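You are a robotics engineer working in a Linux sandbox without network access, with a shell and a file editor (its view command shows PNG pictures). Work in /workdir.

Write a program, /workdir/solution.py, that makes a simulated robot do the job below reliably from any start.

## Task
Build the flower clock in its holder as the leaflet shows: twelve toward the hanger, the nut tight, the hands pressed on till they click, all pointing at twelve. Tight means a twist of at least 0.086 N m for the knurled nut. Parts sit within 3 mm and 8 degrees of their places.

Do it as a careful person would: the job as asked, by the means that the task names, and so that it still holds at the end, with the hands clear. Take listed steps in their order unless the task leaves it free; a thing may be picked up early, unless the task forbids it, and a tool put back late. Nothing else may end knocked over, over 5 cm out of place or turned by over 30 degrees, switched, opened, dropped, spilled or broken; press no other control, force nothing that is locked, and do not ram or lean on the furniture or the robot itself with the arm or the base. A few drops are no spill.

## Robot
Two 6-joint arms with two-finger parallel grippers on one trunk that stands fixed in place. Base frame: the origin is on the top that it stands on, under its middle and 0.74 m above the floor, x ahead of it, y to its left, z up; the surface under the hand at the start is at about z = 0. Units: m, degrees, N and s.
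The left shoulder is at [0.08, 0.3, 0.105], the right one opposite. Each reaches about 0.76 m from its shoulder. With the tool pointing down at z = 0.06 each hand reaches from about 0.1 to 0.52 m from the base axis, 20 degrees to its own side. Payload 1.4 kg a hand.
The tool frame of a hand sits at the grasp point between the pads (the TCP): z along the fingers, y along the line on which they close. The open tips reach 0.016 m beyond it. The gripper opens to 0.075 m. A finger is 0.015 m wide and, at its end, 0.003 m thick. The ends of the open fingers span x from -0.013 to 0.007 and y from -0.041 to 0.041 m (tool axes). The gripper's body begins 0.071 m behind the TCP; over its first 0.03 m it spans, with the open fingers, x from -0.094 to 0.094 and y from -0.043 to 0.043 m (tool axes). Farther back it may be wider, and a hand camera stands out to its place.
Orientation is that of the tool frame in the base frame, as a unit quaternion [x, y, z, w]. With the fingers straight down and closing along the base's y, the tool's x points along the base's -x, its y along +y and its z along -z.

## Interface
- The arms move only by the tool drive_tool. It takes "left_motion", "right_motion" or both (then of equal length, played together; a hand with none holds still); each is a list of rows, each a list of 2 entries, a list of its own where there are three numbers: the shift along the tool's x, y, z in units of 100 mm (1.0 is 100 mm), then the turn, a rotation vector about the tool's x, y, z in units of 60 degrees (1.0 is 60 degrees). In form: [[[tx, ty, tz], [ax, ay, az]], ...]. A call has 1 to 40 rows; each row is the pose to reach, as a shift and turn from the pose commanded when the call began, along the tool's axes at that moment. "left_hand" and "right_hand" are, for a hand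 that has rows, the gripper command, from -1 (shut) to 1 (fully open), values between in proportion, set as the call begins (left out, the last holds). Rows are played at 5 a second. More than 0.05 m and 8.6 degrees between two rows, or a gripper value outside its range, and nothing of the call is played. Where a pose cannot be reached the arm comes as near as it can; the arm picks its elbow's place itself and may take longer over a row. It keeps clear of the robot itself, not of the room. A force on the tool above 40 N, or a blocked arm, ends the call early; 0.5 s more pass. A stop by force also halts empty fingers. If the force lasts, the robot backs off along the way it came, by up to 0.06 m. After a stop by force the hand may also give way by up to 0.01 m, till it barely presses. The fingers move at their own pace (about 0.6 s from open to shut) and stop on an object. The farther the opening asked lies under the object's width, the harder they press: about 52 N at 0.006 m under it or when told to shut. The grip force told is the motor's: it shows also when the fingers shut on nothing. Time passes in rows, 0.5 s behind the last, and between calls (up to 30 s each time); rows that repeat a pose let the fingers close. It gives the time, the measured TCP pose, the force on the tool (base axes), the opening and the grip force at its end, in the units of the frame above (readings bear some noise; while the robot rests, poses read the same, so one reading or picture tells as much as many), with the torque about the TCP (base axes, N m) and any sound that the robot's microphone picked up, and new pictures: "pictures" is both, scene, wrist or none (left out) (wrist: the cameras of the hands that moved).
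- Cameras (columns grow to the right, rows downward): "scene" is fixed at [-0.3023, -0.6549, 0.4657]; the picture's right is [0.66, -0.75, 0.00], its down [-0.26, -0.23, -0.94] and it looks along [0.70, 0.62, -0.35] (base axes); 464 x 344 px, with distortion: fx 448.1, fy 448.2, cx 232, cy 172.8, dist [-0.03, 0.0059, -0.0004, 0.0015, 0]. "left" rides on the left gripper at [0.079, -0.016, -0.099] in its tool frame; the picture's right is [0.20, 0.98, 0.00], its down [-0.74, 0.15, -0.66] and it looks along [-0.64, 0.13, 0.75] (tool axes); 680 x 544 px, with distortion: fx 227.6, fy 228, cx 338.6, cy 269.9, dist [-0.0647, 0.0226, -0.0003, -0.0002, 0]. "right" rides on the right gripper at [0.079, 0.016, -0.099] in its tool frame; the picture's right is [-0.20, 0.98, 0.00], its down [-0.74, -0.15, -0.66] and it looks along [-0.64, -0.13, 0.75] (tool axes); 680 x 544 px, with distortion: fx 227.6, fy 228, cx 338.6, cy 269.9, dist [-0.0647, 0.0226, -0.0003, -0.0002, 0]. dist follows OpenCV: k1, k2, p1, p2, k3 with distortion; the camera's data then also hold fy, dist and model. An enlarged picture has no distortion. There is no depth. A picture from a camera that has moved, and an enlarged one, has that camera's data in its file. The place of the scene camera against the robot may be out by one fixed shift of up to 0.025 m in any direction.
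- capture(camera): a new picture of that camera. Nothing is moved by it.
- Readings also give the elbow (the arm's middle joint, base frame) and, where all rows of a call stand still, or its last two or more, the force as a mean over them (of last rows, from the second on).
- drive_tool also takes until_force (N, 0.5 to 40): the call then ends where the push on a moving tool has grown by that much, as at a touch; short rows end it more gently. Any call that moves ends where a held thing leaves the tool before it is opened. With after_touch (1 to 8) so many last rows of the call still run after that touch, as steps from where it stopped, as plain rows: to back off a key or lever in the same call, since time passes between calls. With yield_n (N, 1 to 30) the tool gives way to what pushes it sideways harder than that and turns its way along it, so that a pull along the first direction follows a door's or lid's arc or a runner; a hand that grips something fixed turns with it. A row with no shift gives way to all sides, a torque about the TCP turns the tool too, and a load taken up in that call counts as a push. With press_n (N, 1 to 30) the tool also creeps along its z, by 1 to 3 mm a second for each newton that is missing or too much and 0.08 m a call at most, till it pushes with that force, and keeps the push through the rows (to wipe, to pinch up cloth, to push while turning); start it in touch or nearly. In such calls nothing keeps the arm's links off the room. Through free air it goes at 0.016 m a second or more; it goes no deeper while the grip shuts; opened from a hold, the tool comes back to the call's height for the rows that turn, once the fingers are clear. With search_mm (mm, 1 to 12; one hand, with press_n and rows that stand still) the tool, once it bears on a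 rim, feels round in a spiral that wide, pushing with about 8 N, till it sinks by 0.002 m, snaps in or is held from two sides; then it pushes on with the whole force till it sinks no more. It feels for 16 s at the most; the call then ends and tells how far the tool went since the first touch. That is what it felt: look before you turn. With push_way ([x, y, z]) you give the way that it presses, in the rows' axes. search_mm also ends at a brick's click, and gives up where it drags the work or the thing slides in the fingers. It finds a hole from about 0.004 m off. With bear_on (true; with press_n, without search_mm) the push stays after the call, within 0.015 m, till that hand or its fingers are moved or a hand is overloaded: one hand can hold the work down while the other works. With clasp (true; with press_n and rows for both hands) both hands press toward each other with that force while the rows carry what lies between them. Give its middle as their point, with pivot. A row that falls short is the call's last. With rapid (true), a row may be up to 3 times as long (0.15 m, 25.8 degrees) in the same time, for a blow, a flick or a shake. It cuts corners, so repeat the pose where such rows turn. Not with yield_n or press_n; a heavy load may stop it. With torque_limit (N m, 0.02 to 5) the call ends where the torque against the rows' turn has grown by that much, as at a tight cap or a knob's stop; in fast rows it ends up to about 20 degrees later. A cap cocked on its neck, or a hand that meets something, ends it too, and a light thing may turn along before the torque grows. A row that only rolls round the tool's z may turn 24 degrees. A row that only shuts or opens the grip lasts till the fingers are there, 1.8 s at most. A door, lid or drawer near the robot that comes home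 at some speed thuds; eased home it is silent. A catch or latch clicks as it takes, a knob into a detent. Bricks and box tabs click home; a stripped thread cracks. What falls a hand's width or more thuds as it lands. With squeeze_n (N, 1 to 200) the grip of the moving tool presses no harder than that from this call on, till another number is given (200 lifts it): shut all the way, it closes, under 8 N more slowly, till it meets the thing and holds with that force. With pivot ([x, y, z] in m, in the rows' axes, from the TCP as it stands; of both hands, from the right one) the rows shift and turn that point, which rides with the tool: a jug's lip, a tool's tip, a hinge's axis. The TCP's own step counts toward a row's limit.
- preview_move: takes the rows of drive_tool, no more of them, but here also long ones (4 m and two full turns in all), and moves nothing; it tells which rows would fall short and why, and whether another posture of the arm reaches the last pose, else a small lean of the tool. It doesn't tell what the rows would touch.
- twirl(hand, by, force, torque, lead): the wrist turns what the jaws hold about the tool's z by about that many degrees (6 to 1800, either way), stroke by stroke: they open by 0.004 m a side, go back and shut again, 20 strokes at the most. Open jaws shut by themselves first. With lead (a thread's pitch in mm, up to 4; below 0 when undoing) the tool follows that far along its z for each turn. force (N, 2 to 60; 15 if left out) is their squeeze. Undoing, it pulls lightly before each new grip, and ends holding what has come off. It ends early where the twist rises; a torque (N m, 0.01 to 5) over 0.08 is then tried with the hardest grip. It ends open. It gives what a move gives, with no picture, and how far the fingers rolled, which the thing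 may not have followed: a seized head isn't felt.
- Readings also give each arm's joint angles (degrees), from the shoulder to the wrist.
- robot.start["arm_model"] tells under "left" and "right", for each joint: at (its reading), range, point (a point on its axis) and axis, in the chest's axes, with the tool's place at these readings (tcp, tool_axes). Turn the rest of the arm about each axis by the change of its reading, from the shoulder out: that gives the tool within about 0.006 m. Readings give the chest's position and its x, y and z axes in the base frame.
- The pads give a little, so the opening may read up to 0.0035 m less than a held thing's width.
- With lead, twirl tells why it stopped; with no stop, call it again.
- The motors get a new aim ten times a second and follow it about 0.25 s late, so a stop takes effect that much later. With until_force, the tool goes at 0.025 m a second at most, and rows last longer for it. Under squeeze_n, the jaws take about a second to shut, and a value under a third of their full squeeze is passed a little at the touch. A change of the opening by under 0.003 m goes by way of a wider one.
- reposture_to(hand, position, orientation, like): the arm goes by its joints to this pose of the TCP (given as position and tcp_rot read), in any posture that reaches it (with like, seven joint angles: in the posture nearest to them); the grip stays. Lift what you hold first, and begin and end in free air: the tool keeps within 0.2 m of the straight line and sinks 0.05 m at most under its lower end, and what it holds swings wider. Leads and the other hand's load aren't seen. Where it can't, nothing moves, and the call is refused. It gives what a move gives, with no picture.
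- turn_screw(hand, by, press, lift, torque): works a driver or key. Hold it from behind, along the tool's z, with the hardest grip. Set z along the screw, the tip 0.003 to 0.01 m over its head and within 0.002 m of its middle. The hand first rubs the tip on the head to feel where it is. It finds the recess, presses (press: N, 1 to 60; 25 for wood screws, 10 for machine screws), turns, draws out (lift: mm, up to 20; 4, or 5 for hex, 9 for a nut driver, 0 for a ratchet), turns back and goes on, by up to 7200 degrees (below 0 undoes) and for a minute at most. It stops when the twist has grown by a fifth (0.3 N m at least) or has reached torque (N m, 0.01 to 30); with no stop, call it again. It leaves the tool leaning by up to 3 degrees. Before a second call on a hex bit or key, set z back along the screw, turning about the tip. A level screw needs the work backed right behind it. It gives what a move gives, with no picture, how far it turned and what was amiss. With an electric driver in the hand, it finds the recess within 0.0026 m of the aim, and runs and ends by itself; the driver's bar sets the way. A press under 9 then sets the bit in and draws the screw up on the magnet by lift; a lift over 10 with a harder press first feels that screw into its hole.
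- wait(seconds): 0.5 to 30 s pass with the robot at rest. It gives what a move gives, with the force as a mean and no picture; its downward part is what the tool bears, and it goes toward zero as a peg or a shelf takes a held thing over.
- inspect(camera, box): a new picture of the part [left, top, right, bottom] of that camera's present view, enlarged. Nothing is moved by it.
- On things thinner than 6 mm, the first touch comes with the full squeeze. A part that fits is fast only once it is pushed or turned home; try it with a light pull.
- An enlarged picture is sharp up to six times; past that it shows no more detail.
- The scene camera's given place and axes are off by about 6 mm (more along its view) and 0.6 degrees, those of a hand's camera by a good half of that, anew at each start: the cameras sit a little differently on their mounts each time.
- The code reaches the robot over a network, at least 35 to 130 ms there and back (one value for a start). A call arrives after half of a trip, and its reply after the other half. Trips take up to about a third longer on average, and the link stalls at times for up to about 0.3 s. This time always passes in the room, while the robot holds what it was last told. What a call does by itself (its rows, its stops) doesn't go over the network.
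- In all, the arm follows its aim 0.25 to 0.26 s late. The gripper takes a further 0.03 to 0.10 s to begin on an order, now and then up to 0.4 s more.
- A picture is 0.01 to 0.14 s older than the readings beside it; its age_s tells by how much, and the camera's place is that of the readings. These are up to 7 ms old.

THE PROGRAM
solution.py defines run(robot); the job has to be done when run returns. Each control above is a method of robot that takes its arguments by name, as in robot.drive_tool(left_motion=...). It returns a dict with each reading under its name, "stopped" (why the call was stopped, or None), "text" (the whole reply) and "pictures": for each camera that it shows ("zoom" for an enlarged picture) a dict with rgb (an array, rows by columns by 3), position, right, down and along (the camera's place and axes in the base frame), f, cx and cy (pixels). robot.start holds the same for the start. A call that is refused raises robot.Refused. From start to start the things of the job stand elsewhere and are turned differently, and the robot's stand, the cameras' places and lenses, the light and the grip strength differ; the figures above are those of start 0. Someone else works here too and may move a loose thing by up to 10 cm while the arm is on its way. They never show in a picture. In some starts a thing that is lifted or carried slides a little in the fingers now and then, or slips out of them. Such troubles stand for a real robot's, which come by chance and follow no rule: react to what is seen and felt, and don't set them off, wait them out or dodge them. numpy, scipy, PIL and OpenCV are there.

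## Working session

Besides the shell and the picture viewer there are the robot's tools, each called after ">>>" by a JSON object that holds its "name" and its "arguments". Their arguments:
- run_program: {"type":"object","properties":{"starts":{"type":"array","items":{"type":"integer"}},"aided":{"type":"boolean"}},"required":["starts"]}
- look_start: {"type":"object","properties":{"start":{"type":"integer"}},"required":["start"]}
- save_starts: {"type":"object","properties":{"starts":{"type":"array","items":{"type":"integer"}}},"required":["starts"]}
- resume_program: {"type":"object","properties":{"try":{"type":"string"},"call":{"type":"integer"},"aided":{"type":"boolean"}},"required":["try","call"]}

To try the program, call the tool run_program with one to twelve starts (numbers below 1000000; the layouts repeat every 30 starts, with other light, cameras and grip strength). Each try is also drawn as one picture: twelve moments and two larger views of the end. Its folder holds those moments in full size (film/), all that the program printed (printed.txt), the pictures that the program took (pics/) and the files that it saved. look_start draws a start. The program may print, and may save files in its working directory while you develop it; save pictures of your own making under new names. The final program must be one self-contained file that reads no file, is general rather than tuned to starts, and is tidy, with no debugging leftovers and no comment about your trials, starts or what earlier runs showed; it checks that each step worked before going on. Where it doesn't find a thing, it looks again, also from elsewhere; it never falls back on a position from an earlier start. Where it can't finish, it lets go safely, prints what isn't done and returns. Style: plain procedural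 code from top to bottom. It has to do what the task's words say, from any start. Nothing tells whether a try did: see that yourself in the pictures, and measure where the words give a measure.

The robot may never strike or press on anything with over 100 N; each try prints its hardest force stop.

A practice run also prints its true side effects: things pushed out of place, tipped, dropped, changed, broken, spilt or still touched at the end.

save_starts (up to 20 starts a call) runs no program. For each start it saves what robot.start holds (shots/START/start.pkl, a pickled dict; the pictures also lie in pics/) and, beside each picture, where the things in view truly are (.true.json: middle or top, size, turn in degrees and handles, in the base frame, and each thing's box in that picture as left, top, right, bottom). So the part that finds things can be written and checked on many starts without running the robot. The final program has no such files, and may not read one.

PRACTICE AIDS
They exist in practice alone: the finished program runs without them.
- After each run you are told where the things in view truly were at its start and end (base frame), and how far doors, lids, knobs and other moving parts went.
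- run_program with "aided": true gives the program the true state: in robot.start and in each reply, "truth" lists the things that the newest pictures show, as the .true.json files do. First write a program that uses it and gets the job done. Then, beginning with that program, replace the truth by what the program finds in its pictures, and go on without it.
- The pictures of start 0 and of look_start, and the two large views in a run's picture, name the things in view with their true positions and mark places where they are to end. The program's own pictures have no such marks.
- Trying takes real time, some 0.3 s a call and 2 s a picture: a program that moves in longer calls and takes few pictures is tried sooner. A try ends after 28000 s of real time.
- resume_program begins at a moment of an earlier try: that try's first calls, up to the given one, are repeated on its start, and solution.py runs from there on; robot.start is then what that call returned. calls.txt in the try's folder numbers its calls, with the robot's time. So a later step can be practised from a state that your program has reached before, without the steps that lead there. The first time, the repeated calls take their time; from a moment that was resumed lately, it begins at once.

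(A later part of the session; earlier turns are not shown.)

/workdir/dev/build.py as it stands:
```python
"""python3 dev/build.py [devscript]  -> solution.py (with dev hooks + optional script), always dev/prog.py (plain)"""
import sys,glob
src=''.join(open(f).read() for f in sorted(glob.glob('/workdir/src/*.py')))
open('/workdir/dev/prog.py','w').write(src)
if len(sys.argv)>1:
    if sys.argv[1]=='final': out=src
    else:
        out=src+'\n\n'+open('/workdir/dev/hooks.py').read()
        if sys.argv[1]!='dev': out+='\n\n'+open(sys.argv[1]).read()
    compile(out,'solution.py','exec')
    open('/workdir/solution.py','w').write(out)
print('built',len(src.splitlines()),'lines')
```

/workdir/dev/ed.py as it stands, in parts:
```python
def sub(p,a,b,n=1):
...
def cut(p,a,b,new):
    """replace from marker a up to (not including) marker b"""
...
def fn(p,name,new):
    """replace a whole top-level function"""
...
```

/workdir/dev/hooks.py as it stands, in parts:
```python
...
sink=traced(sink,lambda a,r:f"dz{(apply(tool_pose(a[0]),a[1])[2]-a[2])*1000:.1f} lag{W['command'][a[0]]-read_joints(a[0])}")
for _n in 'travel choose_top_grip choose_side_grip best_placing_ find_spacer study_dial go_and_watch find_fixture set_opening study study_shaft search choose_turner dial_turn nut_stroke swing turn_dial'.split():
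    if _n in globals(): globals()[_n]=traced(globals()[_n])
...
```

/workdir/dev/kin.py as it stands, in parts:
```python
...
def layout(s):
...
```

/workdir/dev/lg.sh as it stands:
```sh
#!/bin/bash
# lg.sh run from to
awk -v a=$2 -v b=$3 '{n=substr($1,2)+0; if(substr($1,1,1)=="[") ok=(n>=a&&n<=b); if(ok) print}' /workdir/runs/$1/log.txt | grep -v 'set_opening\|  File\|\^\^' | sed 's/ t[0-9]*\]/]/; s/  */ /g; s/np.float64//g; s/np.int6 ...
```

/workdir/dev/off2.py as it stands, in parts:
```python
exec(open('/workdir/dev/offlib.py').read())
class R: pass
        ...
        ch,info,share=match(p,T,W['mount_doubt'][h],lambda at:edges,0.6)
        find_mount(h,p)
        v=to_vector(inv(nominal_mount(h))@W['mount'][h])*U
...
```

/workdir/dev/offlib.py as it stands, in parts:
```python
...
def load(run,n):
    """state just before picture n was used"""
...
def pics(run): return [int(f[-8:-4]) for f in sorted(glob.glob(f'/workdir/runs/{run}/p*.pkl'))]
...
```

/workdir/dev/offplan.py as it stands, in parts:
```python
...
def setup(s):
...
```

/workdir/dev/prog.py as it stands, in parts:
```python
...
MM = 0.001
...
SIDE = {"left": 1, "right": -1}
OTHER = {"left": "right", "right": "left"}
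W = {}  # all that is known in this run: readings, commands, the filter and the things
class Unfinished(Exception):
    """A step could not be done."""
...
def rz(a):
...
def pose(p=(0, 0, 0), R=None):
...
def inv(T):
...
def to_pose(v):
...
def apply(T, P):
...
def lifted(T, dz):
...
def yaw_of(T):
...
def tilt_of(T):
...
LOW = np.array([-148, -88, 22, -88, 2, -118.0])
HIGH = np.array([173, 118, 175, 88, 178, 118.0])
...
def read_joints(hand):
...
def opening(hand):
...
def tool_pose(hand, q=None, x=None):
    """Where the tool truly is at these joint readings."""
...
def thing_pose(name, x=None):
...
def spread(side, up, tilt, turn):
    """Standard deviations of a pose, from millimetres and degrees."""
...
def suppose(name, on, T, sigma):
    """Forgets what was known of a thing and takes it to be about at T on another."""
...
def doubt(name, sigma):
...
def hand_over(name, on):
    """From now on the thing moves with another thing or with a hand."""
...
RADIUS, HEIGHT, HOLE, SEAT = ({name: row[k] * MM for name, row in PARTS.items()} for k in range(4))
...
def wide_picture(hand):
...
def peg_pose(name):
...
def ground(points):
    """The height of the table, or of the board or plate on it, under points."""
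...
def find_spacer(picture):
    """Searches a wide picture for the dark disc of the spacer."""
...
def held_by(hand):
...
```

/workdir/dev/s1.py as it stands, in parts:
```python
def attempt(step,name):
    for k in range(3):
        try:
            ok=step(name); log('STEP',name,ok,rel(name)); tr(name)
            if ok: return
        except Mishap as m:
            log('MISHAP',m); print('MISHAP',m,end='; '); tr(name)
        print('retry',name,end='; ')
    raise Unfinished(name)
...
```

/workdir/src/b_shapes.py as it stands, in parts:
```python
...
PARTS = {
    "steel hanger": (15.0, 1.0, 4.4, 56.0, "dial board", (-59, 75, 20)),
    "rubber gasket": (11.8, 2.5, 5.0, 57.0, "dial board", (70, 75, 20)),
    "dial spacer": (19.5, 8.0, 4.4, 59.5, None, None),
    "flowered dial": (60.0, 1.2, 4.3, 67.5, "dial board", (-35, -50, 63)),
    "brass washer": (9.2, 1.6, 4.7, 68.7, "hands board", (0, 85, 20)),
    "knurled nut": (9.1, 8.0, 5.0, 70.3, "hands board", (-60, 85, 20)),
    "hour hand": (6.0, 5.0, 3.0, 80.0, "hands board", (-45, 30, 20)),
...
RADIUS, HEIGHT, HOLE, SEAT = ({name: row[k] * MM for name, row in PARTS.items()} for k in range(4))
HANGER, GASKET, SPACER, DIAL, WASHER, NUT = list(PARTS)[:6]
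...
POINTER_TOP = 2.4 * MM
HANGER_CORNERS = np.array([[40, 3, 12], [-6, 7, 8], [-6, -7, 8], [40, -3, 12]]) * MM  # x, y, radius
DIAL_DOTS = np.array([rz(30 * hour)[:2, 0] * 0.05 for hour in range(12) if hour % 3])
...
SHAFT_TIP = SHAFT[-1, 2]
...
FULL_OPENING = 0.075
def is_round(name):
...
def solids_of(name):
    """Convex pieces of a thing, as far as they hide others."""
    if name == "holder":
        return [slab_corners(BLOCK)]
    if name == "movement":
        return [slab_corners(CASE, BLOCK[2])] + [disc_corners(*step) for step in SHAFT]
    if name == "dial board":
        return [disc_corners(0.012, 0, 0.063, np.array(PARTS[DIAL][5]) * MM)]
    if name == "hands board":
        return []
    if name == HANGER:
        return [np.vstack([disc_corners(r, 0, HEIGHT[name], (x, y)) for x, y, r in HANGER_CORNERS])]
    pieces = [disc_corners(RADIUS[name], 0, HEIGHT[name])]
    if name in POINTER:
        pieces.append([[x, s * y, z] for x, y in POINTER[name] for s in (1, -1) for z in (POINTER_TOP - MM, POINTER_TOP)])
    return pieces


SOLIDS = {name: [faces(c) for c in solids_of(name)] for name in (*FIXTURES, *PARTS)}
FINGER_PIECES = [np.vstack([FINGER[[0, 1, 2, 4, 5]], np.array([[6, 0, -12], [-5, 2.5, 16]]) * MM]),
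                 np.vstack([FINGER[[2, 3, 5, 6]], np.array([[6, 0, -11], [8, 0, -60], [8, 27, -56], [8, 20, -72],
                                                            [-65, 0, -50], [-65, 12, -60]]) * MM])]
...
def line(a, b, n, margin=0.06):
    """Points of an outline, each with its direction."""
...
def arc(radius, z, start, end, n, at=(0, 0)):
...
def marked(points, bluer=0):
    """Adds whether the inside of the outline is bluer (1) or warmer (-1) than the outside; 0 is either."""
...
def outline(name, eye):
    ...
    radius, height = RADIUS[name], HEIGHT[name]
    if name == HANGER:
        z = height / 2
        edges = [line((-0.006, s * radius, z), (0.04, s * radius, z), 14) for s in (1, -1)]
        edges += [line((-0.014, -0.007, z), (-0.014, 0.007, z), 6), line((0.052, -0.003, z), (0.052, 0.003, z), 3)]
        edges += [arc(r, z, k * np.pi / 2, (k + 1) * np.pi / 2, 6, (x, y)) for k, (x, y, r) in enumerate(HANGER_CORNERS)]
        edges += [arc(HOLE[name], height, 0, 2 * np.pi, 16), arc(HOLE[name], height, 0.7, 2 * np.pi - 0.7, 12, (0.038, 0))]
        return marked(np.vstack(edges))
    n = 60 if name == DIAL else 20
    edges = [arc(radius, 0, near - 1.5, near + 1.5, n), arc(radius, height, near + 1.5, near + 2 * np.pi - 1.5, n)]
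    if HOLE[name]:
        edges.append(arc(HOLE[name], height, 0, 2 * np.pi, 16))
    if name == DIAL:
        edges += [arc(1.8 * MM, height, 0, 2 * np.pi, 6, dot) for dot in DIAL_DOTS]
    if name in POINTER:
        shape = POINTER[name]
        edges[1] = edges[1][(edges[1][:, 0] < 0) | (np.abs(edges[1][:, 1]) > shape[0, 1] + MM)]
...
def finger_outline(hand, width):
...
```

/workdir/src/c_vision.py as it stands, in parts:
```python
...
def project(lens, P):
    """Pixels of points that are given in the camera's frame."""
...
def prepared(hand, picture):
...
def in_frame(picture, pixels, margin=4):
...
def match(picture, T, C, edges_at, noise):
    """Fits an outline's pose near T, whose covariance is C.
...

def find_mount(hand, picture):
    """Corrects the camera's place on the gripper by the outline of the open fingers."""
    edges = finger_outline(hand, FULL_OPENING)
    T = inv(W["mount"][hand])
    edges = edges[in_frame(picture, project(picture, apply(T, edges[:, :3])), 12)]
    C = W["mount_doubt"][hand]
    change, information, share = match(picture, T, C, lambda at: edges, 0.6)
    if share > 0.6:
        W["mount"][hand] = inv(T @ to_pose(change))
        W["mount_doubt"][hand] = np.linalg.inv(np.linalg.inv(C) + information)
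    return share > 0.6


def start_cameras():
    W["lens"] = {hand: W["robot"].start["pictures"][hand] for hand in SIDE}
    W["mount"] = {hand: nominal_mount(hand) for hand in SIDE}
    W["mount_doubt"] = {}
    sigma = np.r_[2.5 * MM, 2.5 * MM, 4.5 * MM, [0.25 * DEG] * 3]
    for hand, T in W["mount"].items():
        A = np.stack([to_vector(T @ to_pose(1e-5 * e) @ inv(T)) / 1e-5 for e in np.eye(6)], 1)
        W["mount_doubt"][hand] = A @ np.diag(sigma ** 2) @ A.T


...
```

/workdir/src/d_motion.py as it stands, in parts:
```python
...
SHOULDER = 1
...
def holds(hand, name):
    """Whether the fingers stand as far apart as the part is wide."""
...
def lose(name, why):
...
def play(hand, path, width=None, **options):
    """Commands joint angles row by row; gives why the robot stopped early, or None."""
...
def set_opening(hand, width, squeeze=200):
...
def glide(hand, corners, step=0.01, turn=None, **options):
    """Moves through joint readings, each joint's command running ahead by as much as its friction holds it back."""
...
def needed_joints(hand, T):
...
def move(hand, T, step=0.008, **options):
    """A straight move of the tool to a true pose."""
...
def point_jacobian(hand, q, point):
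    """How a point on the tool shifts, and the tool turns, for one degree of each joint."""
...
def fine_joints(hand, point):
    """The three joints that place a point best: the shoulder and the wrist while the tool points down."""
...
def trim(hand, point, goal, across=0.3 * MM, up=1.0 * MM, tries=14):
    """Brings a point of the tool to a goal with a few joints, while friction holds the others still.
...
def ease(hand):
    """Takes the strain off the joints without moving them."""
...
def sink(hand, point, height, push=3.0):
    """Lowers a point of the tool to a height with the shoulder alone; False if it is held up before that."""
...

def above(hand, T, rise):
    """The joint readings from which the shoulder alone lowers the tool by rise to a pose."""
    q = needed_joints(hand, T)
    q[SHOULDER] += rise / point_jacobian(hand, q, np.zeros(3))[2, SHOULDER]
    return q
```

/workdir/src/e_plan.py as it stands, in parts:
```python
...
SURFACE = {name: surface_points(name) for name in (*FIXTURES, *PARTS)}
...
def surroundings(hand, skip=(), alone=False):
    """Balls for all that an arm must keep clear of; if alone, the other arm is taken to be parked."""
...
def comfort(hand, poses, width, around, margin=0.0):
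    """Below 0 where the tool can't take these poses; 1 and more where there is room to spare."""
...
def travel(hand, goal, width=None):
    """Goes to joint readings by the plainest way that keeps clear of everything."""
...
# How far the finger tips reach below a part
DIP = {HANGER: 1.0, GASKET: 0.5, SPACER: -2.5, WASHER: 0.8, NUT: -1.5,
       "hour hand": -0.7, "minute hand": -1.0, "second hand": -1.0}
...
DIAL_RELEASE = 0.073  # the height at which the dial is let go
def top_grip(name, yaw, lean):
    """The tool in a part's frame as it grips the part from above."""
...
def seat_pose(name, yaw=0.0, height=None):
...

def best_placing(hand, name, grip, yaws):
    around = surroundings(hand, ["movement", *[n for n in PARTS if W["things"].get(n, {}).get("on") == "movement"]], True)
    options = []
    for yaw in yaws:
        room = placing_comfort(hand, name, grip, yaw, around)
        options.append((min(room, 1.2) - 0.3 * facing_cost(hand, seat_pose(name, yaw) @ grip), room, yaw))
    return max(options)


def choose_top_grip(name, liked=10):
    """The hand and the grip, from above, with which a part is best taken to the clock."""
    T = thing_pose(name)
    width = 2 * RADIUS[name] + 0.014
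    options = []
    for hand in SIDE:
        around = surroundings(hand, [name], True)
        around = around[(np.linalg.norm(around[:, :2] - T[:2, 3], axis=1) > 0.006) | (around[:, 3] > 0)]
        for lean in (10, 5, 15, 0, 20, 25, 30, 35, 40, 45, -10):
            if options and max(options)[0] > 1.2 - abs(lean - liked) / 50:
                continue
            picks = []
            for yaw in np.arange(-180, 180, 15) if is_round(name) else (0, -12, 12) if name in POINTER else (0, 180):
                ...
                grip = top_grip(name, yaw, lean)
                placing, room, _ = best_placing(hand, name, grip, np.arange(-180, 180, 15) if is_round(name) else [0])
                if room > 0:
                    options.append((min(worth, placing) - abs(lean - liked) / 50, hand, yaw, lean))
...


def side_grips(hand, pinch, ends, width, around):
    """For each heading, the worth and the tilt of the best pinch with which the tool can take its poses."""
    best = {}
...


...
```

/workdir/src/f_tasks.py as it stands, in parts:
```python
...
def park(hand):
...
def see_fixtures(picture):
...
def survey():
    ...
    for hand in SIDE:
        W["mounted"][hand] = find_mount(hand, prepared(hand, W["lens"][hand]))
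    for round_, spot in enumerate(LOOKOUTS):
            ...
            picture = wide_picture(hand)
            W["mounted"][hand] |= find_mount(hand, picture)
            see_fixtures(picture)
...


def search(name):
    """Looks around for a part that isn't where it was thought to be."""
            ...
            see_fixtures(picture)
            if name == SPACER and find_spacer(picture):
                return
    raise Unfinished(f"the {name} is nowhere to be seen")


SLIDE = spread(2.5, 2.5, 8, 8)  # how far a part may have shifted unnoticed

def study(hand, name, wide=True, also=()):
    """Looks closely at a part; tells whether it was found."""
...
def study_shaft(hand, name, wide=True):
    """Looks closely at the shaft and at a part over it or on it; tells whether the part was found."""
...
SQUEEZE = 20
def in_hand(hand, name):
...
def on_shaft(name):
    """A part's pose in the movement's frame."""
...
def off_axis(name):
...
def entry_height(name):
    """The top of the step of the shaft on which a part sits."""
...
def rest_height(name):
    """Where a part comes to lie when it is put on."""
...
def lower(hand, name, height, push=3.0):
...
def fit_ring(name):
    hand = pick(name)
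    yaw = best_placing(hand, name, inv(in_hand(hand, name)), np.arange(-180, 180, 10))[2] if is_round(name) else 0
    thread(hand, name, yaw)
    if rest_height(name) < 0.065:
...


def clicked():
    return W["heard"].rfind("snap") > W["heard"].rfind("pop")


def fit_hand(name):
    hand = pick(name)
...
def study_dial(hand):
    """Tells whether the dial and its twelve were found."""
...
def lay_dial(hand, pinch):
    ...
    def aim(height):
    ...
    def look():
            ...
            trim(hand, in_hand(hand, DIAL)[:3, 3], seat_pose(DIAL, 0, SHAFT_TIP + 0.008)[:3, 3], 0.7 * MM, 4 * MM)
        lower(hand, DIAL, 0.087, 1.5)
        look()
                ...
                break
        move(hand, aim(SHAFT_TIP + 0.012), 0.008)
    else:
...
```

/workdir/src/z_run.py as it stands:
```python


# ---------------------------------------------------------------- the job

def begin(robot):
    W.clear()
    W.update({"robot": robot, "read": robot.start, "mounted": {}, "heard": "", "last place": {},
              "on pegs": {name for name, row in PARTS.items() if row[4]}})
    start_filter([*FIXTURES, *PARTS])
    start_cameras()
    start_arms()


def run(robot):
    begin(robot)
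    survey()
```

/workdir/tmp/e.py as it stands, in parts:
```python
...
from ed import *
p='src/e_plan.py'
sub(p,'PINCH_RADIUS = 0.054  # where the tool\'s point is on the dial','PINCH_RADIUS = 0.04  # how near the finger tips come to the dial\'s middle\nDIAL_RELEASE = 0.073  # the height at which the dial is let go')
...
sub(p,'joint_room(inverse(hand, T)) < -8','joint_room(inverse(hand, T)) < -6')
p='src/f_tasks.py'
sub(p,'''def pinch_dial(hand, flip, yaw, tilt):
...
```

View /workdir/tmp/m.png

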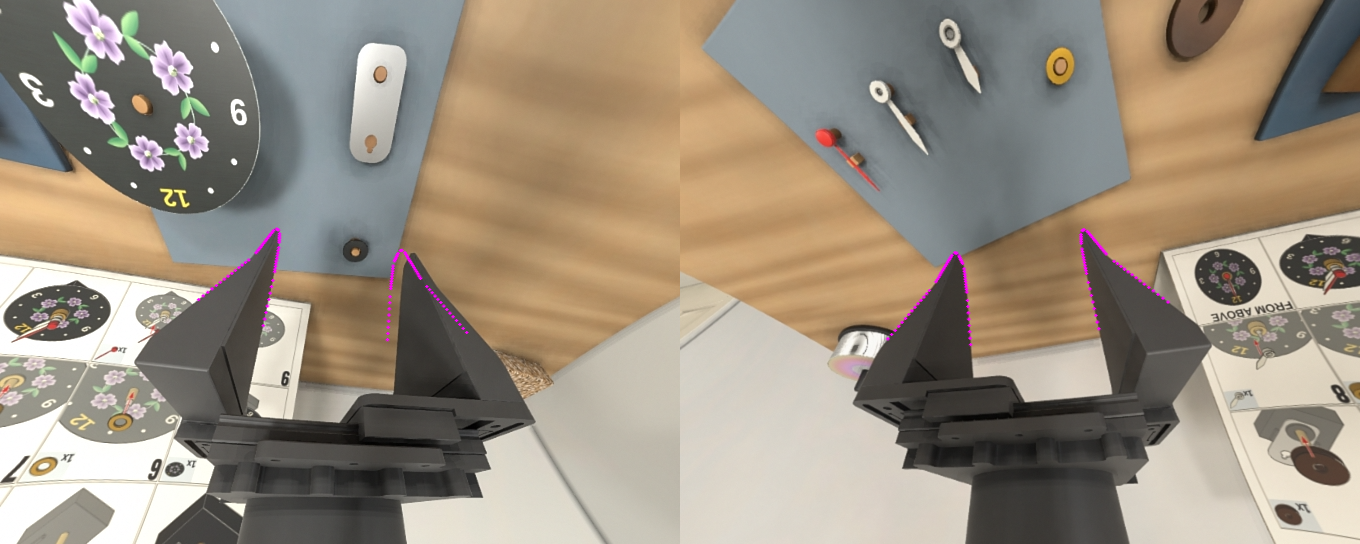

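```bash
cd /workdir && python3 - <<'E'
import sys; sys.path.insert(0,'/workdir/dev')
from ed import *
fn('src/c_vision.py','find_mount','''
def find_mount(hand, picture):
    """Corrects the camera's place on the gripper by the outline of the open fingers."""
    edges, C = finger_outline(hand, FULL_OPENING), W["mount_doubt"][hand]
    for depth in (0,) if W["mounted"][hand] else (0, -6, 6, -12, 12):
        T = pose((0, 0, depth * MM)) @ inv(W["mount"][hand])
        change, information, share = match(picture, T, C, lambda at: edges, 0.6)
        if share > 0.85:
            W["mount"][hand] = inv(T @ to_pose(change))
            W["mount_doubt"][hand] = np.linalg.inv(np.linalg.inv(C) + information)
            W["mounted"][hand] = True
            return
''')
sub('src/f_tasks.py','''        W["mounted"][hand] = find_mount(hand, prepared(hand, W["lens"][hand]))''','''        find_mount(hand, prepared(hand, W["lens"][hand]))''')
sub('src/f_tasks.py','''            W["mounted"][hand] |= find_mount(hand, picture)''','''            find_mount(hand, picture)''')
sub('src/z_run.py','''"mounted": {}, ''','')
sub('src/c_vision.py','''    W["mount_doubt"] = {}
''','''    W["mounted"] = {hand: False for hand in SIDE}
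    W["mount_doubt"] = {}
''')
sub('src/b_shapes.py','"rubber gasket": (11.8,','"rubber gasket": (12.0,')
sub('src/b_shapes.py','"dial spacer": (19.5, 8.0, 4.4','"dial spacer": (20.0, 8.0, 4.5')
sub('src/b_shapes.py','"brass washer": (9.2, 1.6, 4.7','"brass washer": (9.3, 1.6, 4.7')
sub('src/b_shapes.py','"knurled nut": (9.1,','"knurled nut": (9.2,')
E
python3 dev/build.py; python3 dev/off2.py | cut -c1-120 | sed -n '3,7p'
cat > dev/off3.py <<'E'
exec(open('/workdir/dev/offlib.py').read())
# how well do the fingers fit in close pictures (various openings)? gives the mount's residual along the ray
for run in sys.argv[1:]:
    out={'left':[],'right':[]}
    for n in pics(run)[::3]:
        p=load(run,n)
        if p['zoom']<2 or held_by(p['hand']): continue
        h=p['hand']; e=finger_outline(h,opening(h)); T=inv(W['mount'][h]); e=e[in_frame(p,project(p,apply(T,e[:,:3])),12)]
        if len(e)<60: continue
        ch,info,share=match(p,T,np.diag(spread(1,1,0.02,0.02)**2),lambda at:e,0.6)
        if share>0.7: out[h].append(np.r_[ch[:3]*1000,opening(h)*1000,share])
    for h in out:
        if out[h]: print(run,h,len(out[h]),np.median(out[h],0),np.std(out[h],0))
E
python3 dev/off3.py $(ls runs | grep '^01[2-6]')
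```

```text
built 1811 lines
2 l 1.00 [-2.28  1.15 -8.03  0.03  0.05 -0.01] r 1.00 [-3.66  0.55  5.03 -0.01 -0.21  0.1 ]
3 l 0.98 [-1.67 -0.28  2.27  0.11  0.09  0.07] r 0.98 [ 0.75  2.38 -0.91 -0.19  0.04  0.05]
4 l 0.61 [-3.51 -3.45  9.45 -0.23 -0.07 -0.1 ] r 1.00 [-0.27 -1.51  0.94  0.2   0.1   0.31]
5 l 0.89 [-2.44 -3.24  0.03 -0.11 -0.09  0.08] r 0.99 [ 0.41  1.54 -6.56  0.08 -0.02 -0.11]
6 l 0.97 [-1.87  0.25  3.31 -0.04  0.02  0.09] r 0.93 [-3.91 -3.88 -1.92  0.09 -0.15  0.16]
013_start0 right 3 [-0.21  0.18  0.31 32.5   0.91] [ 0.56  0.18  0.86 13.25  0.07]
014_start0 right 8 [-0.33  0.17  0.52 28.4   0.92] [0.37 0.06 0.47 3.72 0.06]
015_start0 right 13 [-0.2   0.21  0.34 27.8   0.91] [0.17 0.04 0.24 4.44 0.03]
016_start0 left 2 [ 0.25  0.14 -0.4  43.8   1.  ] [0.03 0.   0.02 0.   0.  ]
016_start1 left 6 [ 0.05  0.2   0.14 44.    0.99] [ 0.19  0.06  0.28 10.06  0.06]
016_start1 right 1 [-0.26  0.16  0.32 37.4   0.96] [0. 0. 0. 0. 0.]
016_start14 left 2 [ 0.29  0.15 -0.38 43.8   0.97] [0.04 0.01 0.05 0.   0.01]
016_start2 left 7 [ 0.09  0.19 -0.16 44.3   1.  ] [ 0.41  0.12  0.59 10.32  0.09]
016_start3 left 6 [-0.19  0.25  0.24 40.85  0.99] [0.25 0.05 0.36 5.73 0.02]
016_start5 left 6 [-0.06  0.17  0.09 40.7   0.97] [0.18 0.03 0.23 5.81 0.02]
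016_start9 left 5 [ 0.03  0.12 -0.03 44.    1.  ] [ 0.22  0.06  0.33 10.52  0.09]
```

```bash
cd /workdir && python3 - <<'E'
import sys; sys.path.insert(0,'/workdir/dev')
from ed import *
cut('src/b_shapes.py','''    if name == HANGER:
        z = height / 2''','''    n = 60 if name == DIAL''','''    if name == HANGER:
        edges = []
        for k, (x, y, r) in enumerate(HANGER_CORNERS):
            out, (u, v, s) = rz(90 * k + 90)[:, 0], HANGER_CORNERS[(k + 1) % 4]
            edges += [arc(r, 0, k * np.pi / 2, (k + 1) * np.pi / 2, 6, (x, y)),
                      line([x, y, 0] + r * out, [u, v, 0] + s * out, (14, 6, 14, 3)[k])]
        edges = np.vstack(edges)
        edges[:, 2] = height * (np.cross(edges[:, 3:], eye - edges[:, :3])[:, 2] > 0)
        holes = [arc(HOLE[name], height, 0, 2 * np.pi, 16), arc(HOLE[name], height, 0.7, 2 * np.pi - 0.7, 12, (0.038, 0))]
        return marked(np.vstack([edges, *holes]))
''')
E
python3 dev/build.py; python3 dev/calib.py $(ls runs | grep '^01[2-6]' | grep -v start4)
```

```text
built 1814 lines
('brass washer', 'hands board') 3 median 0.08% sd 0.41 [ 0.1  0.3 -0.7]
('brass washer', 'movement') 1 median 0.09% sd 0.00 [0.1]
('knurled nut', 'hands board') 6 median 0.44% sd 0.10 [0.5 0.4 0.6 0.4 0.3 0.5]
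('knurled nut', 'movement') 33 median -3.51% sd 2.41 [ 1.3  0.5  0.2  1.7  0.9  0.7 -0.3  0.4 -0.  -0.6 -1.8 -0.9 -3.3 -1.4]
('hour hand', 'hands board') 2 median -0.65% sd 0.09 [-0.7 -0.6]
('hour hand', 'movement') 1 median -0.03% sd 0.00 [-0.]
('minute hand', 'hands board') 2 median -1.16% sd 0.28 [-0.9 -1.4]
('minute hand', 'movement') 1 median 1.52% sd 0.00 [1.5]
('second hand', 'hands board') 3 median 0.10% sd 0.21 [ 0.3  0.1 -0.3]
('second hand', 'movement') 1 median 0.58% sd 0.00 [0.6]
('steel hanger', 'dial board') 14 median 0.93% sd 0.38 [0.7 0.9 1.1 0.9 1.5 1.7 0.6 0.7 1.2 1.1 0.6 0.2 1.3 1. ]
('steel hanger', 'movement') 5 median 1.22% sd 0.16 [1.3 1.  1.2 1.1 1.4]
('rubber gasket', 'dial board') 10 median -0.05% sd 0.50 [-0.3 -0.1  0.   0.  -0.5 -0.7  0.  -0.8  0.9  0.5]
('rubber gasket', 'movement') 8 median 0.11% sd 0.33 [ 0.3 -0.1  0.5 -0.2  0.6 -0.2 -0.2  0.5]
('dial spacer', None) 6 median -0.70% sd 0.67 [-0.8 -1.5 -2.  -0.6 -0.2 -0.1]
('dial spacer', 'movement') 26 median 0.25% sd 0.26 [-0.1 -0.   0.2 -0.1  0.1  0.3 -0.1  0.   0.6  0.   0.2  0.6  0.   0.3]
```

```bash
cd /workdir && tail -4 runs/016_start1/calls.txt | cut -c1-400; tail -3 runs/016_start1/plays.txt; grep -l "left the tool" runs/*/log.txt; grep -h "left the tool" runs/*/log.txt | cut -c1-330
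```

```text
287 298.2 s drive_tool
288 298.3 s inspect
289 302.0 s drive_tool
290 302.8 s reposture_to
285 left 1 46.473 34.81 67.04 66.352 87.588 0.294 46.421 34.895 66.91 66.518 87.277 0.272 46.473 34.81 67.04 66.352 86.667 0.294 -2.4 3.1 -1.5 0.0 -0.11 -0.02
286 left 1 46.421 34.895 66.91 66.518 87.277 0.272 46.469 34.723 67.161 66.274 87.482 0.303 46.421 34.895 66.91 66.518 87.277 0.272 -0.5 0.2 0.1 -0.03 -0.03 -0.03
287 left 7 46.469 34.723 67.161 66.274 87.482 0.303 46.461 34.825 66.996 66.441 87.435 0.297 46.421 34.895 66.91 66.518 87.277 0.272 -0.7 0.3 0.1 -0.01 0.0 0.0
runs/015_start0/log.txt
runs/016_start1/log.txt
[523 t804] CALL drive_tool stopped in row 19 (right hand): the held thing left the tool; the commanded pose is now the measured one ['stopped in row 19 (right hand): the held thing left the tool; the commanded pose is now the measured one']
[524 t805] stroke 6 stopped in row 19 (right hand): the held thing left the tool; the commanded pose is now the measured one [ 9.06  8.81 86.9 ] lag [ 0.08  0.04 -0.08  0.59  0.17  0.68] [-0.8, -0.7, -2.1] [-0.02, -0.01, 0.04] 0.0 37.4
[289 t302] CALL drive_tool stopped in row 12 (left hand): the held thing left the tool; the commanded pose is now the measured one ['stopped in row 12 (left hand): the held thing left the tool; the commanded pose is now the measured one']
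```

```bash
cd /workdir && python3 - <<'E'
import collections
t0=0; d=collections.defaultdict(lambda:[0,0]); big=[]
for l in open('runs/016_start1/calls.txt'):
    a=l.split()
    try: t=float(a[1])
    except: continue
    d[a[3]][0]+=1; d[a[3]][1]+=t-t0
    if t-t0>3: big.append((a[0],a[3],round(t-t0,1)))
    t0=t
print(dict(d)); print(big)
E
dev/lg.sh 016_start0 40 130 170 | grep -v "^\[[0-9]*\] study\|travel" | head -40
```

```text
{'reposture_to': [17, 26.000000000000007], 'preview_move': [26, 5.99999999999997], 'drive_tool': [173, 245.70000000000005], 'capture': [28, 2.3999999999999986], 'inspect': [46, 22.699999999999974]}
[('19', 'drive_tool', 4.0), ('22', 'drive_tool', 3.6), ('38', 'drive_tool', 4.8), ('86', 'drive_tool', 4.8), ('111', 'drive_tool', 4.2), ('154', 'drive_tool', 6.0), ('157', 'drive_tool', 4.0), ('178', 'drive_tool', 4.2), ('219', 'drive_tool', 5.8), ('222', 'drive_tool', 6.0), ('238', 'drive_tool', 3.5), ('289', 'drive_tool', 3.7)]
[41] pic 40 l x1.0 H+93 M+80 dB+55 hB+90 dial+66
[41] pic 41 l x5.1 M+100 hang+80/78/76
[44] pic 43 l x1.0 H+90 M+71 dB-51 hB+61 dial+73
[44] pic 44 l x4.9 M+91 hang+84/78/78
[47] trim L -> True miss[ 0.09 -0.21 -0.54] hang xyz[ 0.09 -0.21 96.61] yaw-0.2 tilt2.3 inhand[ 3.52 0.21 16.11] w29.1
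[53] sink L -> True dz-2.6 lag[-0.02 1. -0.17 0.08 0.19 0.11] hang xyz[-0.88 0.19 80.94] yaw-0.4 tilt0.6 inhand[ 3.52 0.21 16.11] w29.1
[55] pic 54 l x1.0 H+90 M+74 dB+57 hB+77 dial+73
[55] pic 55 l x4.6 M+89 hang+31/67/89
[63] trim L -> True miss[-0.15 0.12 -0.05] hang xyz[-0.15 0.12 81.37] yaw-0.3 tilt2.8 inhand[ 3.28 0.25 16.51] w29.1
[67] sink L -> False dz3.5 lag[ 0.04 2.08 0.09 -0.06 0.17 0.01] hang xyz[-0.31 -0.08 80.52] yaw-0.3 tilt3.0 inhand[ 3.28 0.25 16.51] w29.1
[68] pic 68 l x4.6 M+93 hang+91
[69] move L -> miss[-0.62 0.99 0.43] rot[-0.1 0.11 0.01] hang xyz[ -1.05 1.43 106.43] yaw-0.2 tilt3.2 inhand[ 3.29 0.24 16.48] w29.1
[71] pic 70 l x1.0 H+95 M+88 dB+56 hB+97 dial+64
[71] pic 71 l x5.1 M+92 hang+66/82/82
[74] pic 73 l x1.0 H+90 M+68 dB+58 hB+89 dial+69
[74] pic 74 l x5.0 M-41 hang+79/79/77
Traceback (most recent call last):
<run_path>.Unfinished: the R hand has no place to look from
```

```bash
cd /workdir && python3 - <<'E'
import sys; sys.path.insert(0,'/workdir/dev')
from ed import *
sub('src/b_shapes.py','[[40, 3, 12], [-6, 7, 8], [-6, -7, 8], [40, -3, 12]]','[[40, 3, 12.15], [-6, 7, 8.15], [-6, -7, 8.15], [40, -3, 12.15]]')
sub('src/d_motion.py','''def above(hand, T, rise):''','''def wiggle(hand, point, size):
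    """Leads a point of the tool round a widening spiral, while the shoulder keeps its push."""
    q = read_joints(hand)
    joints = [j for j in fine_joints(hand, point) if j != SHOULDER]
    steps = np.linalg.inv(point_jacobian(hand, q, point)[:len(joints), joints])[:, :2]
    q[SHOULDER] = W["command"][hand][SHOULDER]
    rows = np.tile(q, (25, 1))
    for k, a in enumerate(np.arange(24) * 45 + 20):
        out, onward = (steps @ rz(a)[:2, :2]).T
        rows[k, joints] += size * (k + 1) / 24 * out + 0.85 * W["drag"][hand][joints] * np.sign(onward)
    play(hand, np.clip(rows, LOW + 0.3, HIGH - 0.3))


def above(hand, T, rise):''')
sub('src/e_plan.py','''DIP = {HANGER: 1.0, GASKET: 0.5, SPACER: -2.5, WASHER: 0.8,''','''DIP = {HANGER: 1.3, GASKET: 0.7, SPACER: -2.0, WASHER: 1.0,''')
sub('src/e_plan.py','''def choose_top_grip(name, liked=10):
    """The hand and the grip, from above, with which a part is best taken to the clock."""
    T = thing_pose(name)
''','''def choose_top_grip(name, T, to_clock=True):
    """The hand and the grip, from above, with which a part that lies at T is best taken up and to the clock."""
''')
sub('src/e_plan.py','abs(lean - liked)','abs(lean - 10)',0)
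sub('src/e_plan.py','''                placing, room, _ = best_placing(hand, name, grip, np.arange(-180, 180, 15) if is_round(name) else [0])
''','''                placing, room, _ = best_placing(hand, name, grip) if to_clock else (2, 2, 0)
''')
sub('src/e_plan.py','def best_placing(hand, name, grip, yaws):','''def best_placing(hand, name, grip):
    """The worth, the comfort and the part's heading for the best way to put it on with this grip."""''')
sub('src/e_plan.py','''    for yaw in yaws:
        room = placing''','''    for yaw in np.arange(-180, 180, 15) if is_round(name) else [0]:
        room = placing''')
sub('src/e_plan.py','''def side_grips(hand, pinch''','''def free_spot(hand, name, grip):
    """A place on the table where this hand can put a part down, and from where it can be taken to the clock."""
    around, options = surroundings(hand, [], True), []
    for back in (0.115, 0.15, 0):
        for aside in np.arange(-0.2, 0.21, 0.04):
            spot = thing_pose("holder")[:3, 3] * [1, 1, 0] + [-back, aside, 0]
            for yaw in range(-180, 180, 30) if is_round(name) else (0, -30, 30, -60, 60):
                T = pose(spot, rz(yaw))
                if not ground(apply(T, SURFACE[name] * 1.6)).any():
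                    room = comfort(hand, [lifted(T @ grip, z) for z in (2 * MM, 0.03)], 2 * RADIUS[name] + 0.014, around)
                    if room > 0.3:
                        options.append((np.hypot(back, aside), T))
                        break
    return next((T for _, T in sorted(options, key=lambda o: o[0]) if choose_top_grip(name, T)), None)


def side_grips(hand, pinch''')

fn('src/f_tasks.py','pick','''
def take(name, hand, grip):
    """Grips a part from above and lifts it."""
    rise = max(0.02, SHAFT_TIP + 0.01 - on_shaft(name)[2, 3]) if W["things"][name]["on"] == "movement" else 0.02
    park(OTHER[hand])
    travel(hand, needed_joints(hand, lifted(thing_pose(name) @ grip, rise + 0.015)), 2 * RADIUS[name] + 0.014)
    for height, step in ((HEIGHT[name] + 0.004, 0.008), (MM, 0.004)):
        if not study(hand, name):
            lose(name, "is not where it was")
        move(hand, lifted(thing_pose(name) @ grip, height), step)
    study(hand, name, False)
    trim(hand, inv(grip)[:3, 3], thing_pose(name)[:3, 3], 0.8 * MM, 0.6 * MM, 8)
    ease(hand)
    set_opening(hand, 0, SQUEEZE)
    doubt(name, spread(0.4, 0.15, 1.5, 2))
    if not holds(hand, name):
        set_opening(hand, 2 * RADIUS[name] + 0.014)
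        move(hand, lifted(tool_pose(hand), rise))
        lose(name, "was missed by the fingers")
    study(hand, name, False)
    hand_over(name, hand)
    W["on pegs"].discard(name)
    move(hand, lifted(tool_pose(hand), rise), 0.005)
    doubt(name, spread(0.15, 0.15, 1.5, 1))
    study(hand, name, False)


def set_down(hand, name, T):
    """Lays the part in the hand on the table."""
    travel(hand, needed_joints(hand, lifted(T, 0.025) @ inv(in_hand(hand, name))))
    see_fixtures(wide_picture(hand))
    move(hand, lifted(T, 5 * MM) @ inv(in_hand(hand, name)), 0.006)
    sink(hand, in_hand(hand, name)[:3, 3], -3 * MM, 1.5)
    ease(hand)
    suppose(name, None, pose(thing_pose(name)[:3, 3] * [1, 1, 0], rz(yaw_of(thing_pose(name)))), spread(3, 0.3, 1.5, 4))
    set_opening(hand, 2 * RADIUS[name] + 0.014)
    move(hand, lifted(tool_pose(hand), 0.03))


def pick(name):
    """Takes a part with a grip that serves for putting it on; gives the hand that holds it."""
    if name not in W["things"]:
        search(name)
    for to_clock in (True, False, True):
        choice = choose_top_grip(name, thing_pose(name), to_clock)
        if choice:
            _, hand, yaw, lean = choice
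            grip = top_grip(name, yaw, lean)
            spot = None if to_clock else free_spot(hand, name, grip)
            if to_clock or spot is not None:
                take(name, hand, grip)
                if to_clock:
                    return hand
                set_down(hand, name, spot)
    raise Unfinished(f"there is no way to grip the {name}")
''')
fn('src/f_tasks.py','centre','''
def centre(hand, name, tolerance, tries):
    """Brings the hole of the part in the hand to where the shoulder will lower it onto its step of the shaft."""
    hole = in_hand(hand, name)[:3, 3]
    fall = point_jacobian(hand, read_joints(hand), hole)[:3, SHOULDER]
    goal = seat_pose(name, 0, entry_height(name))[:3, 3] + fall / fall[2] * (on_shaft(name)[2, 3] - entry_height(name))
    trim(hand, hole, goal, tolerance, 5 * MM, tries)
''')
fn('src/f_tasks.py','thread','''
def work_down(hand, name, height, push=3.0):
    """Lowers the part in the hand onto its step of the shaft, and wiggles it where it is held up on the step's edge."""
    for size in (1.5 * MM, 3 * MM, 0):
        if lower(hand, name, height, push) or clicked() or on_shaft(name)[2, 3] < entry_height(name) - 2 * MM or not size:
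            return
        wiggle(hand, in_hand(hand, name)[:3, 3], size)


def thread(hand, name, yaw):
    """Brings the part in the hand down the shaft, onto its own step."""
    entry, top = entry_height(name), SHAFT_TIP + 0.012

    def start():
        return above(hand, seat_pose(name, yaw, entry) @ inv(in_hand(hand, name)), top - entry)

    travel(hand, start())
    for _ in range(4):
        for _ in range(3):
            study_shaft(hand, name)
            if np.abs(start() - read_joints(hand)).max() < 2.5 and off_axis(name) < 5 * MM:
                break
            glide(hand, [start()], 0.006)
        centre(hand, name, 0.7 * MM, 6)
        lower(hand, name, entry + 4 * MM)
        study_shaft(hand, name)
        centre(hand, name, 0.35 * MM, 5)
        work_down(hand, name, max(entry - 3 * MM, rest_height(name)))
        doubt(name, spread(0.15, 0.3, 1.5, 0.5))
        found = study_shaft(hand, name, False)
        if clicked() or found and on_shaft(name)[2, 3] < entry - 1.5 * MM and off_axis(name) < 2 * MM:
            return
        move(hand, lifted(tool_pose(hand), top - on_shaft(name)[2, 3]), 0.005)
    raise Unfinished(f"the {name} won't go onto the shaft")
''')
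sub('src/f_tasks.py','''    yaw = best_placing(hand, name, inv(in_hand(hand, name)), np.arange(-180, 180, 10))[2] if is_round(name) else 0
''','''    yaw = best_placing(hand, name, inv(in_hand(hand, name)))[2]
''')
sub('src/f_tasks.py','''    hand = pick(name)
    W["heard"] = ""
    thread(hand, name, 0)''','''    hand = pick(name)
    thread(hand, name, 0)''')
sub('src/f_tasks.py','''def clicked():
    return W["heard"].rfind("snap") > W["heard"].rfind("pop")


''','')
sub('src/f_tasks.py','''def take(name, hand, grip):''','''def clicked():
    return W["heard"].rfind("snap") > W["heard"].rfind("pop")


def take(name, hand, grip):''')
cut('src/f_tasks.py','''        lower(hand, DIAL, 0.087, 1.5)''','''        move(hand, aim(SHAFT_TIP + 0.012), 0.008)''','''        lower(hand, DIAL, 0.085, 1.5)
        look()
        if off_axis(DIAL) < 2.5 * MM and on_shaft(DIAL)[2, 3] < 0.089:
            centre(hand, DIAL, 0.4 * MM, 5)
            work_down(hand, DIAL, DIAL_RELEASE + 2 * MM, 2)
            doubt(DIAL, spread(0.5, 0.5, 1.5, 1))
            if study_dial(helper) and off_axis(DIAL) < 2.5 * MM and on_shaft(DIAL)[2, 3] < 0.0785:
                break
''')
sub('src/f_tasks.py','''            if name == SPACER and find_spacer(picture):
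                return
''','''            if name == SPACER and find_spacer(picture):
                return
            if name in W["on pegs"]:
                suppose(name, PARTS[name][4], peg_pose(name), spread(0.7, 0.1, 0.3, 1.5))
                return
''')
sub('dev/s1.py','''        try:
            ok=step(name)''','''        try:
            W['heard']=''; ok=step(name)''')
sub('dev/hooks.py',"swing turn_dial'","swing turn_dial wiggle free_spot set_down'")
E
python3 dev/build.py dev/s1.py; cat dev/offplan.py
```

```text
built 1876 lines
import sys,pickle,time; sys.path.insert(0,'/workdir/dev')
exec(open('/workdir/dev/prog.py').read())
from kin import layout
np.set_printoptions(precision=1,suppress=True,linewidth=200)
class R: pass
R.start=pickle.load(open(f'/workdir/shots/0/start.pkl','rb'))
def setup(s):
    t=layout(s); W['robot']=R; W['read']=R.start
    start_filter([*FIXTURES,*PARTS]); start_cameras()
    z=np.zeros(6)
    for n,tn in (('holder','clock holder'),('dial board',)*2,('hands board',)*2):
        suppose(n,None,pose((*t[tn]['centre'][:2],0),rz(t[tn]['yaw']+90)),z)
    suppose('movement','holder',np.eye(4),z)
    for n,row in PARTS.items():
        if row[4]: suppose(n,row[4],peg_pose(n),z)
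    suppose('dial spacer',None,pose(np.array(t['dial spacer']['centre'])-[0,0,.004]),z)
if __name__=='__main__':
  for s in map(int,sys.argv[1:]):
    setup(s); out=[]; t0=time.time()
    for n in PARTS:
        if n=='flowered dial':
            o=choose_side_grip(); out.append('DIAL '+(f'{o[1][0]} {o[0]:.2f} {o[2:]}' if o else 'NONE'))
        else:
            o=choose_top_grip(n); out.append(n.split()[0 if n in POINTER else 1][:3]+' '+(f'{o[1][0]}{o[0]:.1f}/{o[3]}' if o else 'NONE'))
        suppose(n,'movement',pose((0,0,SEAT[n])),np.zeros(6))
    print(s,' | '.join(out),f'{time.time()-t0:.0f}s',flush=True)
```

```bash
cd /workdir && sed -i 's/o=choose_top_grip(n);/o=choose_top_grip(n,thing_pose(n));/' dev/offplan.py && cat > dev/off4.py <<'E'
exec(open('/workdir/dev/offplan.py').read().split("if __name__")[0])
for s in (9,13):
    setup(s)
    for n in (HANGER,GASKET): suppose(n,'movement',pose((0,0,SEAT[n])),np.zeros(6))
    t0=time.time(); print(thing_pose(SPACER)[:3,3],choose_top_grip(SPACER,thing_pose(SPACER)),time.time()-t0)
    c=choose_top_grip(SPACER,thing_pose(SPACER),False); print(c,time.time()-t0)
    T=free_spot(c[1],SPACER,top_grip(SPACER,*c[2:])); print(T[:3,3]*1000,time.time()-t0,choose_top_grip(SPACER,T))
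E
python3 dev/off4.py
```

```text
[ 0.1 -0.   0. ] (np.float64(1.185019291654156), 'left', np.int64(-105), 10) 0.584845781326294
(np.float64(1.199964162453952), 'right', np.int64(75), 10) 0.8989615440368652
[355.  70.   0.] 1.9939484596252441 (np.float64(1.1988721626860803), 'left', np.int64(75), 10)
[0.4 0.1 0. ] (np.float64(-0.06972291810295303), 'left', np.int64(0), 25) 3.0373644828796387
(np.float64(-0.06972291810295303), 'left', np.int64(0), 25) 4.757417440414429
[190.  40.   0.] 6.214706897735596 (np.float64(1.1997374579993976), 'left', np.int64(90), 10)
```

```bash
cd /workdir && grep -n "spac" runs/016_start9/log.txt | cut -c1-160 | tail; cat > dev/off2.py <<'E'
exec(open('/workdir/dev/offlib.py').read())
run='016_start9'; n=pics(run)[-1]; p=load(run,n)
print(thing_pose(SPACER)[:3,3]*1000,tilt_of(thing_pose(SPACER)),W['things'][SPACER]['on'])
print(choose_top_grip(SPACER,thing_pose(SPACER)),choose_top_grip(SPACER,thing_pose(SPACER),False))
T=pose(thing_pose(SPACER)[:3,3]*[1,1,0]); print(choose_top_grip(SPACER,T))
E
python3 dev/off2.py
```

```text
163:[207 t223] find_spacer (0 calls) -> False  
166:[214 t234]   pic 214 l x1.0 H+99 M+87 hB-33 dial-0 spac-46 spac-18 spac-12 spac-50
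167:[214 t234] find_spacer (0 calls) -> False  
171:[221 t244] find_spacer (0 calls) -> False  
175:[228 t249] find_spacer (0 calls) -> False  
178:[235 t259]   pic 235 r x1.0 H+58 hB+77 dial-0 spac+62
179:[235 t259] find_spacer (0 calls) -> True  
180:[235 t259] search dial spacer (49 calls) ->   
181:[235 t259] choose_top_grip dial spacer (0 calls) ->   
195:<run_path>.Unfinished: no way to grip the dial spacerTraceback (most recent call last):
  File "/workdir/dev/off2.py", line 3, in <module>
    print(thing_pose(SPACER)[:3,3]*1000,tilt_of(thing_pose(SPACER)),W['things'][SPACER]['on'])
          ~~~~~~~~~~^^^^^^^^
  File "<string>", line 232, in thing_pose
KeyError: 'dial spacer'
```

```bash
cd /workdir && rm -f tmp/m.png; python3 dev/mont.py 2:680 runs/016_start9/v0214.jpg runs/016_start9/v0235.jpg; python3 - <<'E'
import sys; sys.path.insert(0,'/workdir/dev')
from kin import layout
for s in range(20): 
    t=layout(s); print(s,[round(v*1000) for v in t['dial spacer']['centre']],[round(v*1000) for v in t['clock holder']['centre'][:2]], end=' | ')
E
```

```text
0 [381, -286, 12] [355, -10] | 1 [470, -253, 12] [355, -10] | 2 [228, 3, 4] [355, 40] | 3 [462, -2, 4] [355, 90] | 4 [324, -146, 4] [355, -10] | 5 [171, -44, 4] [355, 190] | 6 [375, -145, 12] [305, 40] | 7 [228, -92, 4] [355, -10] | 8 [304, -403, 4] [305, 40] | 9 [124, -38, 4] [355, 190] | 10 [222, -68, 4] [305, 40] | 11 [157, 90, 4] [355, 90] | 12 [192, -85, 4] [305, -10] | 13 [427, 112, 4] [305, 40] | 14 [272, -257, 10] [355, 90] | 15 [237, -308, 12] [305, -60] | 16 [274, -211, 12] [305, 90] | 17 [343, -183, 12] [355, 90] | 18 [134, -142, 4] [355, 90] | 19 [171, -23, 4] [305, 40] | 
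```

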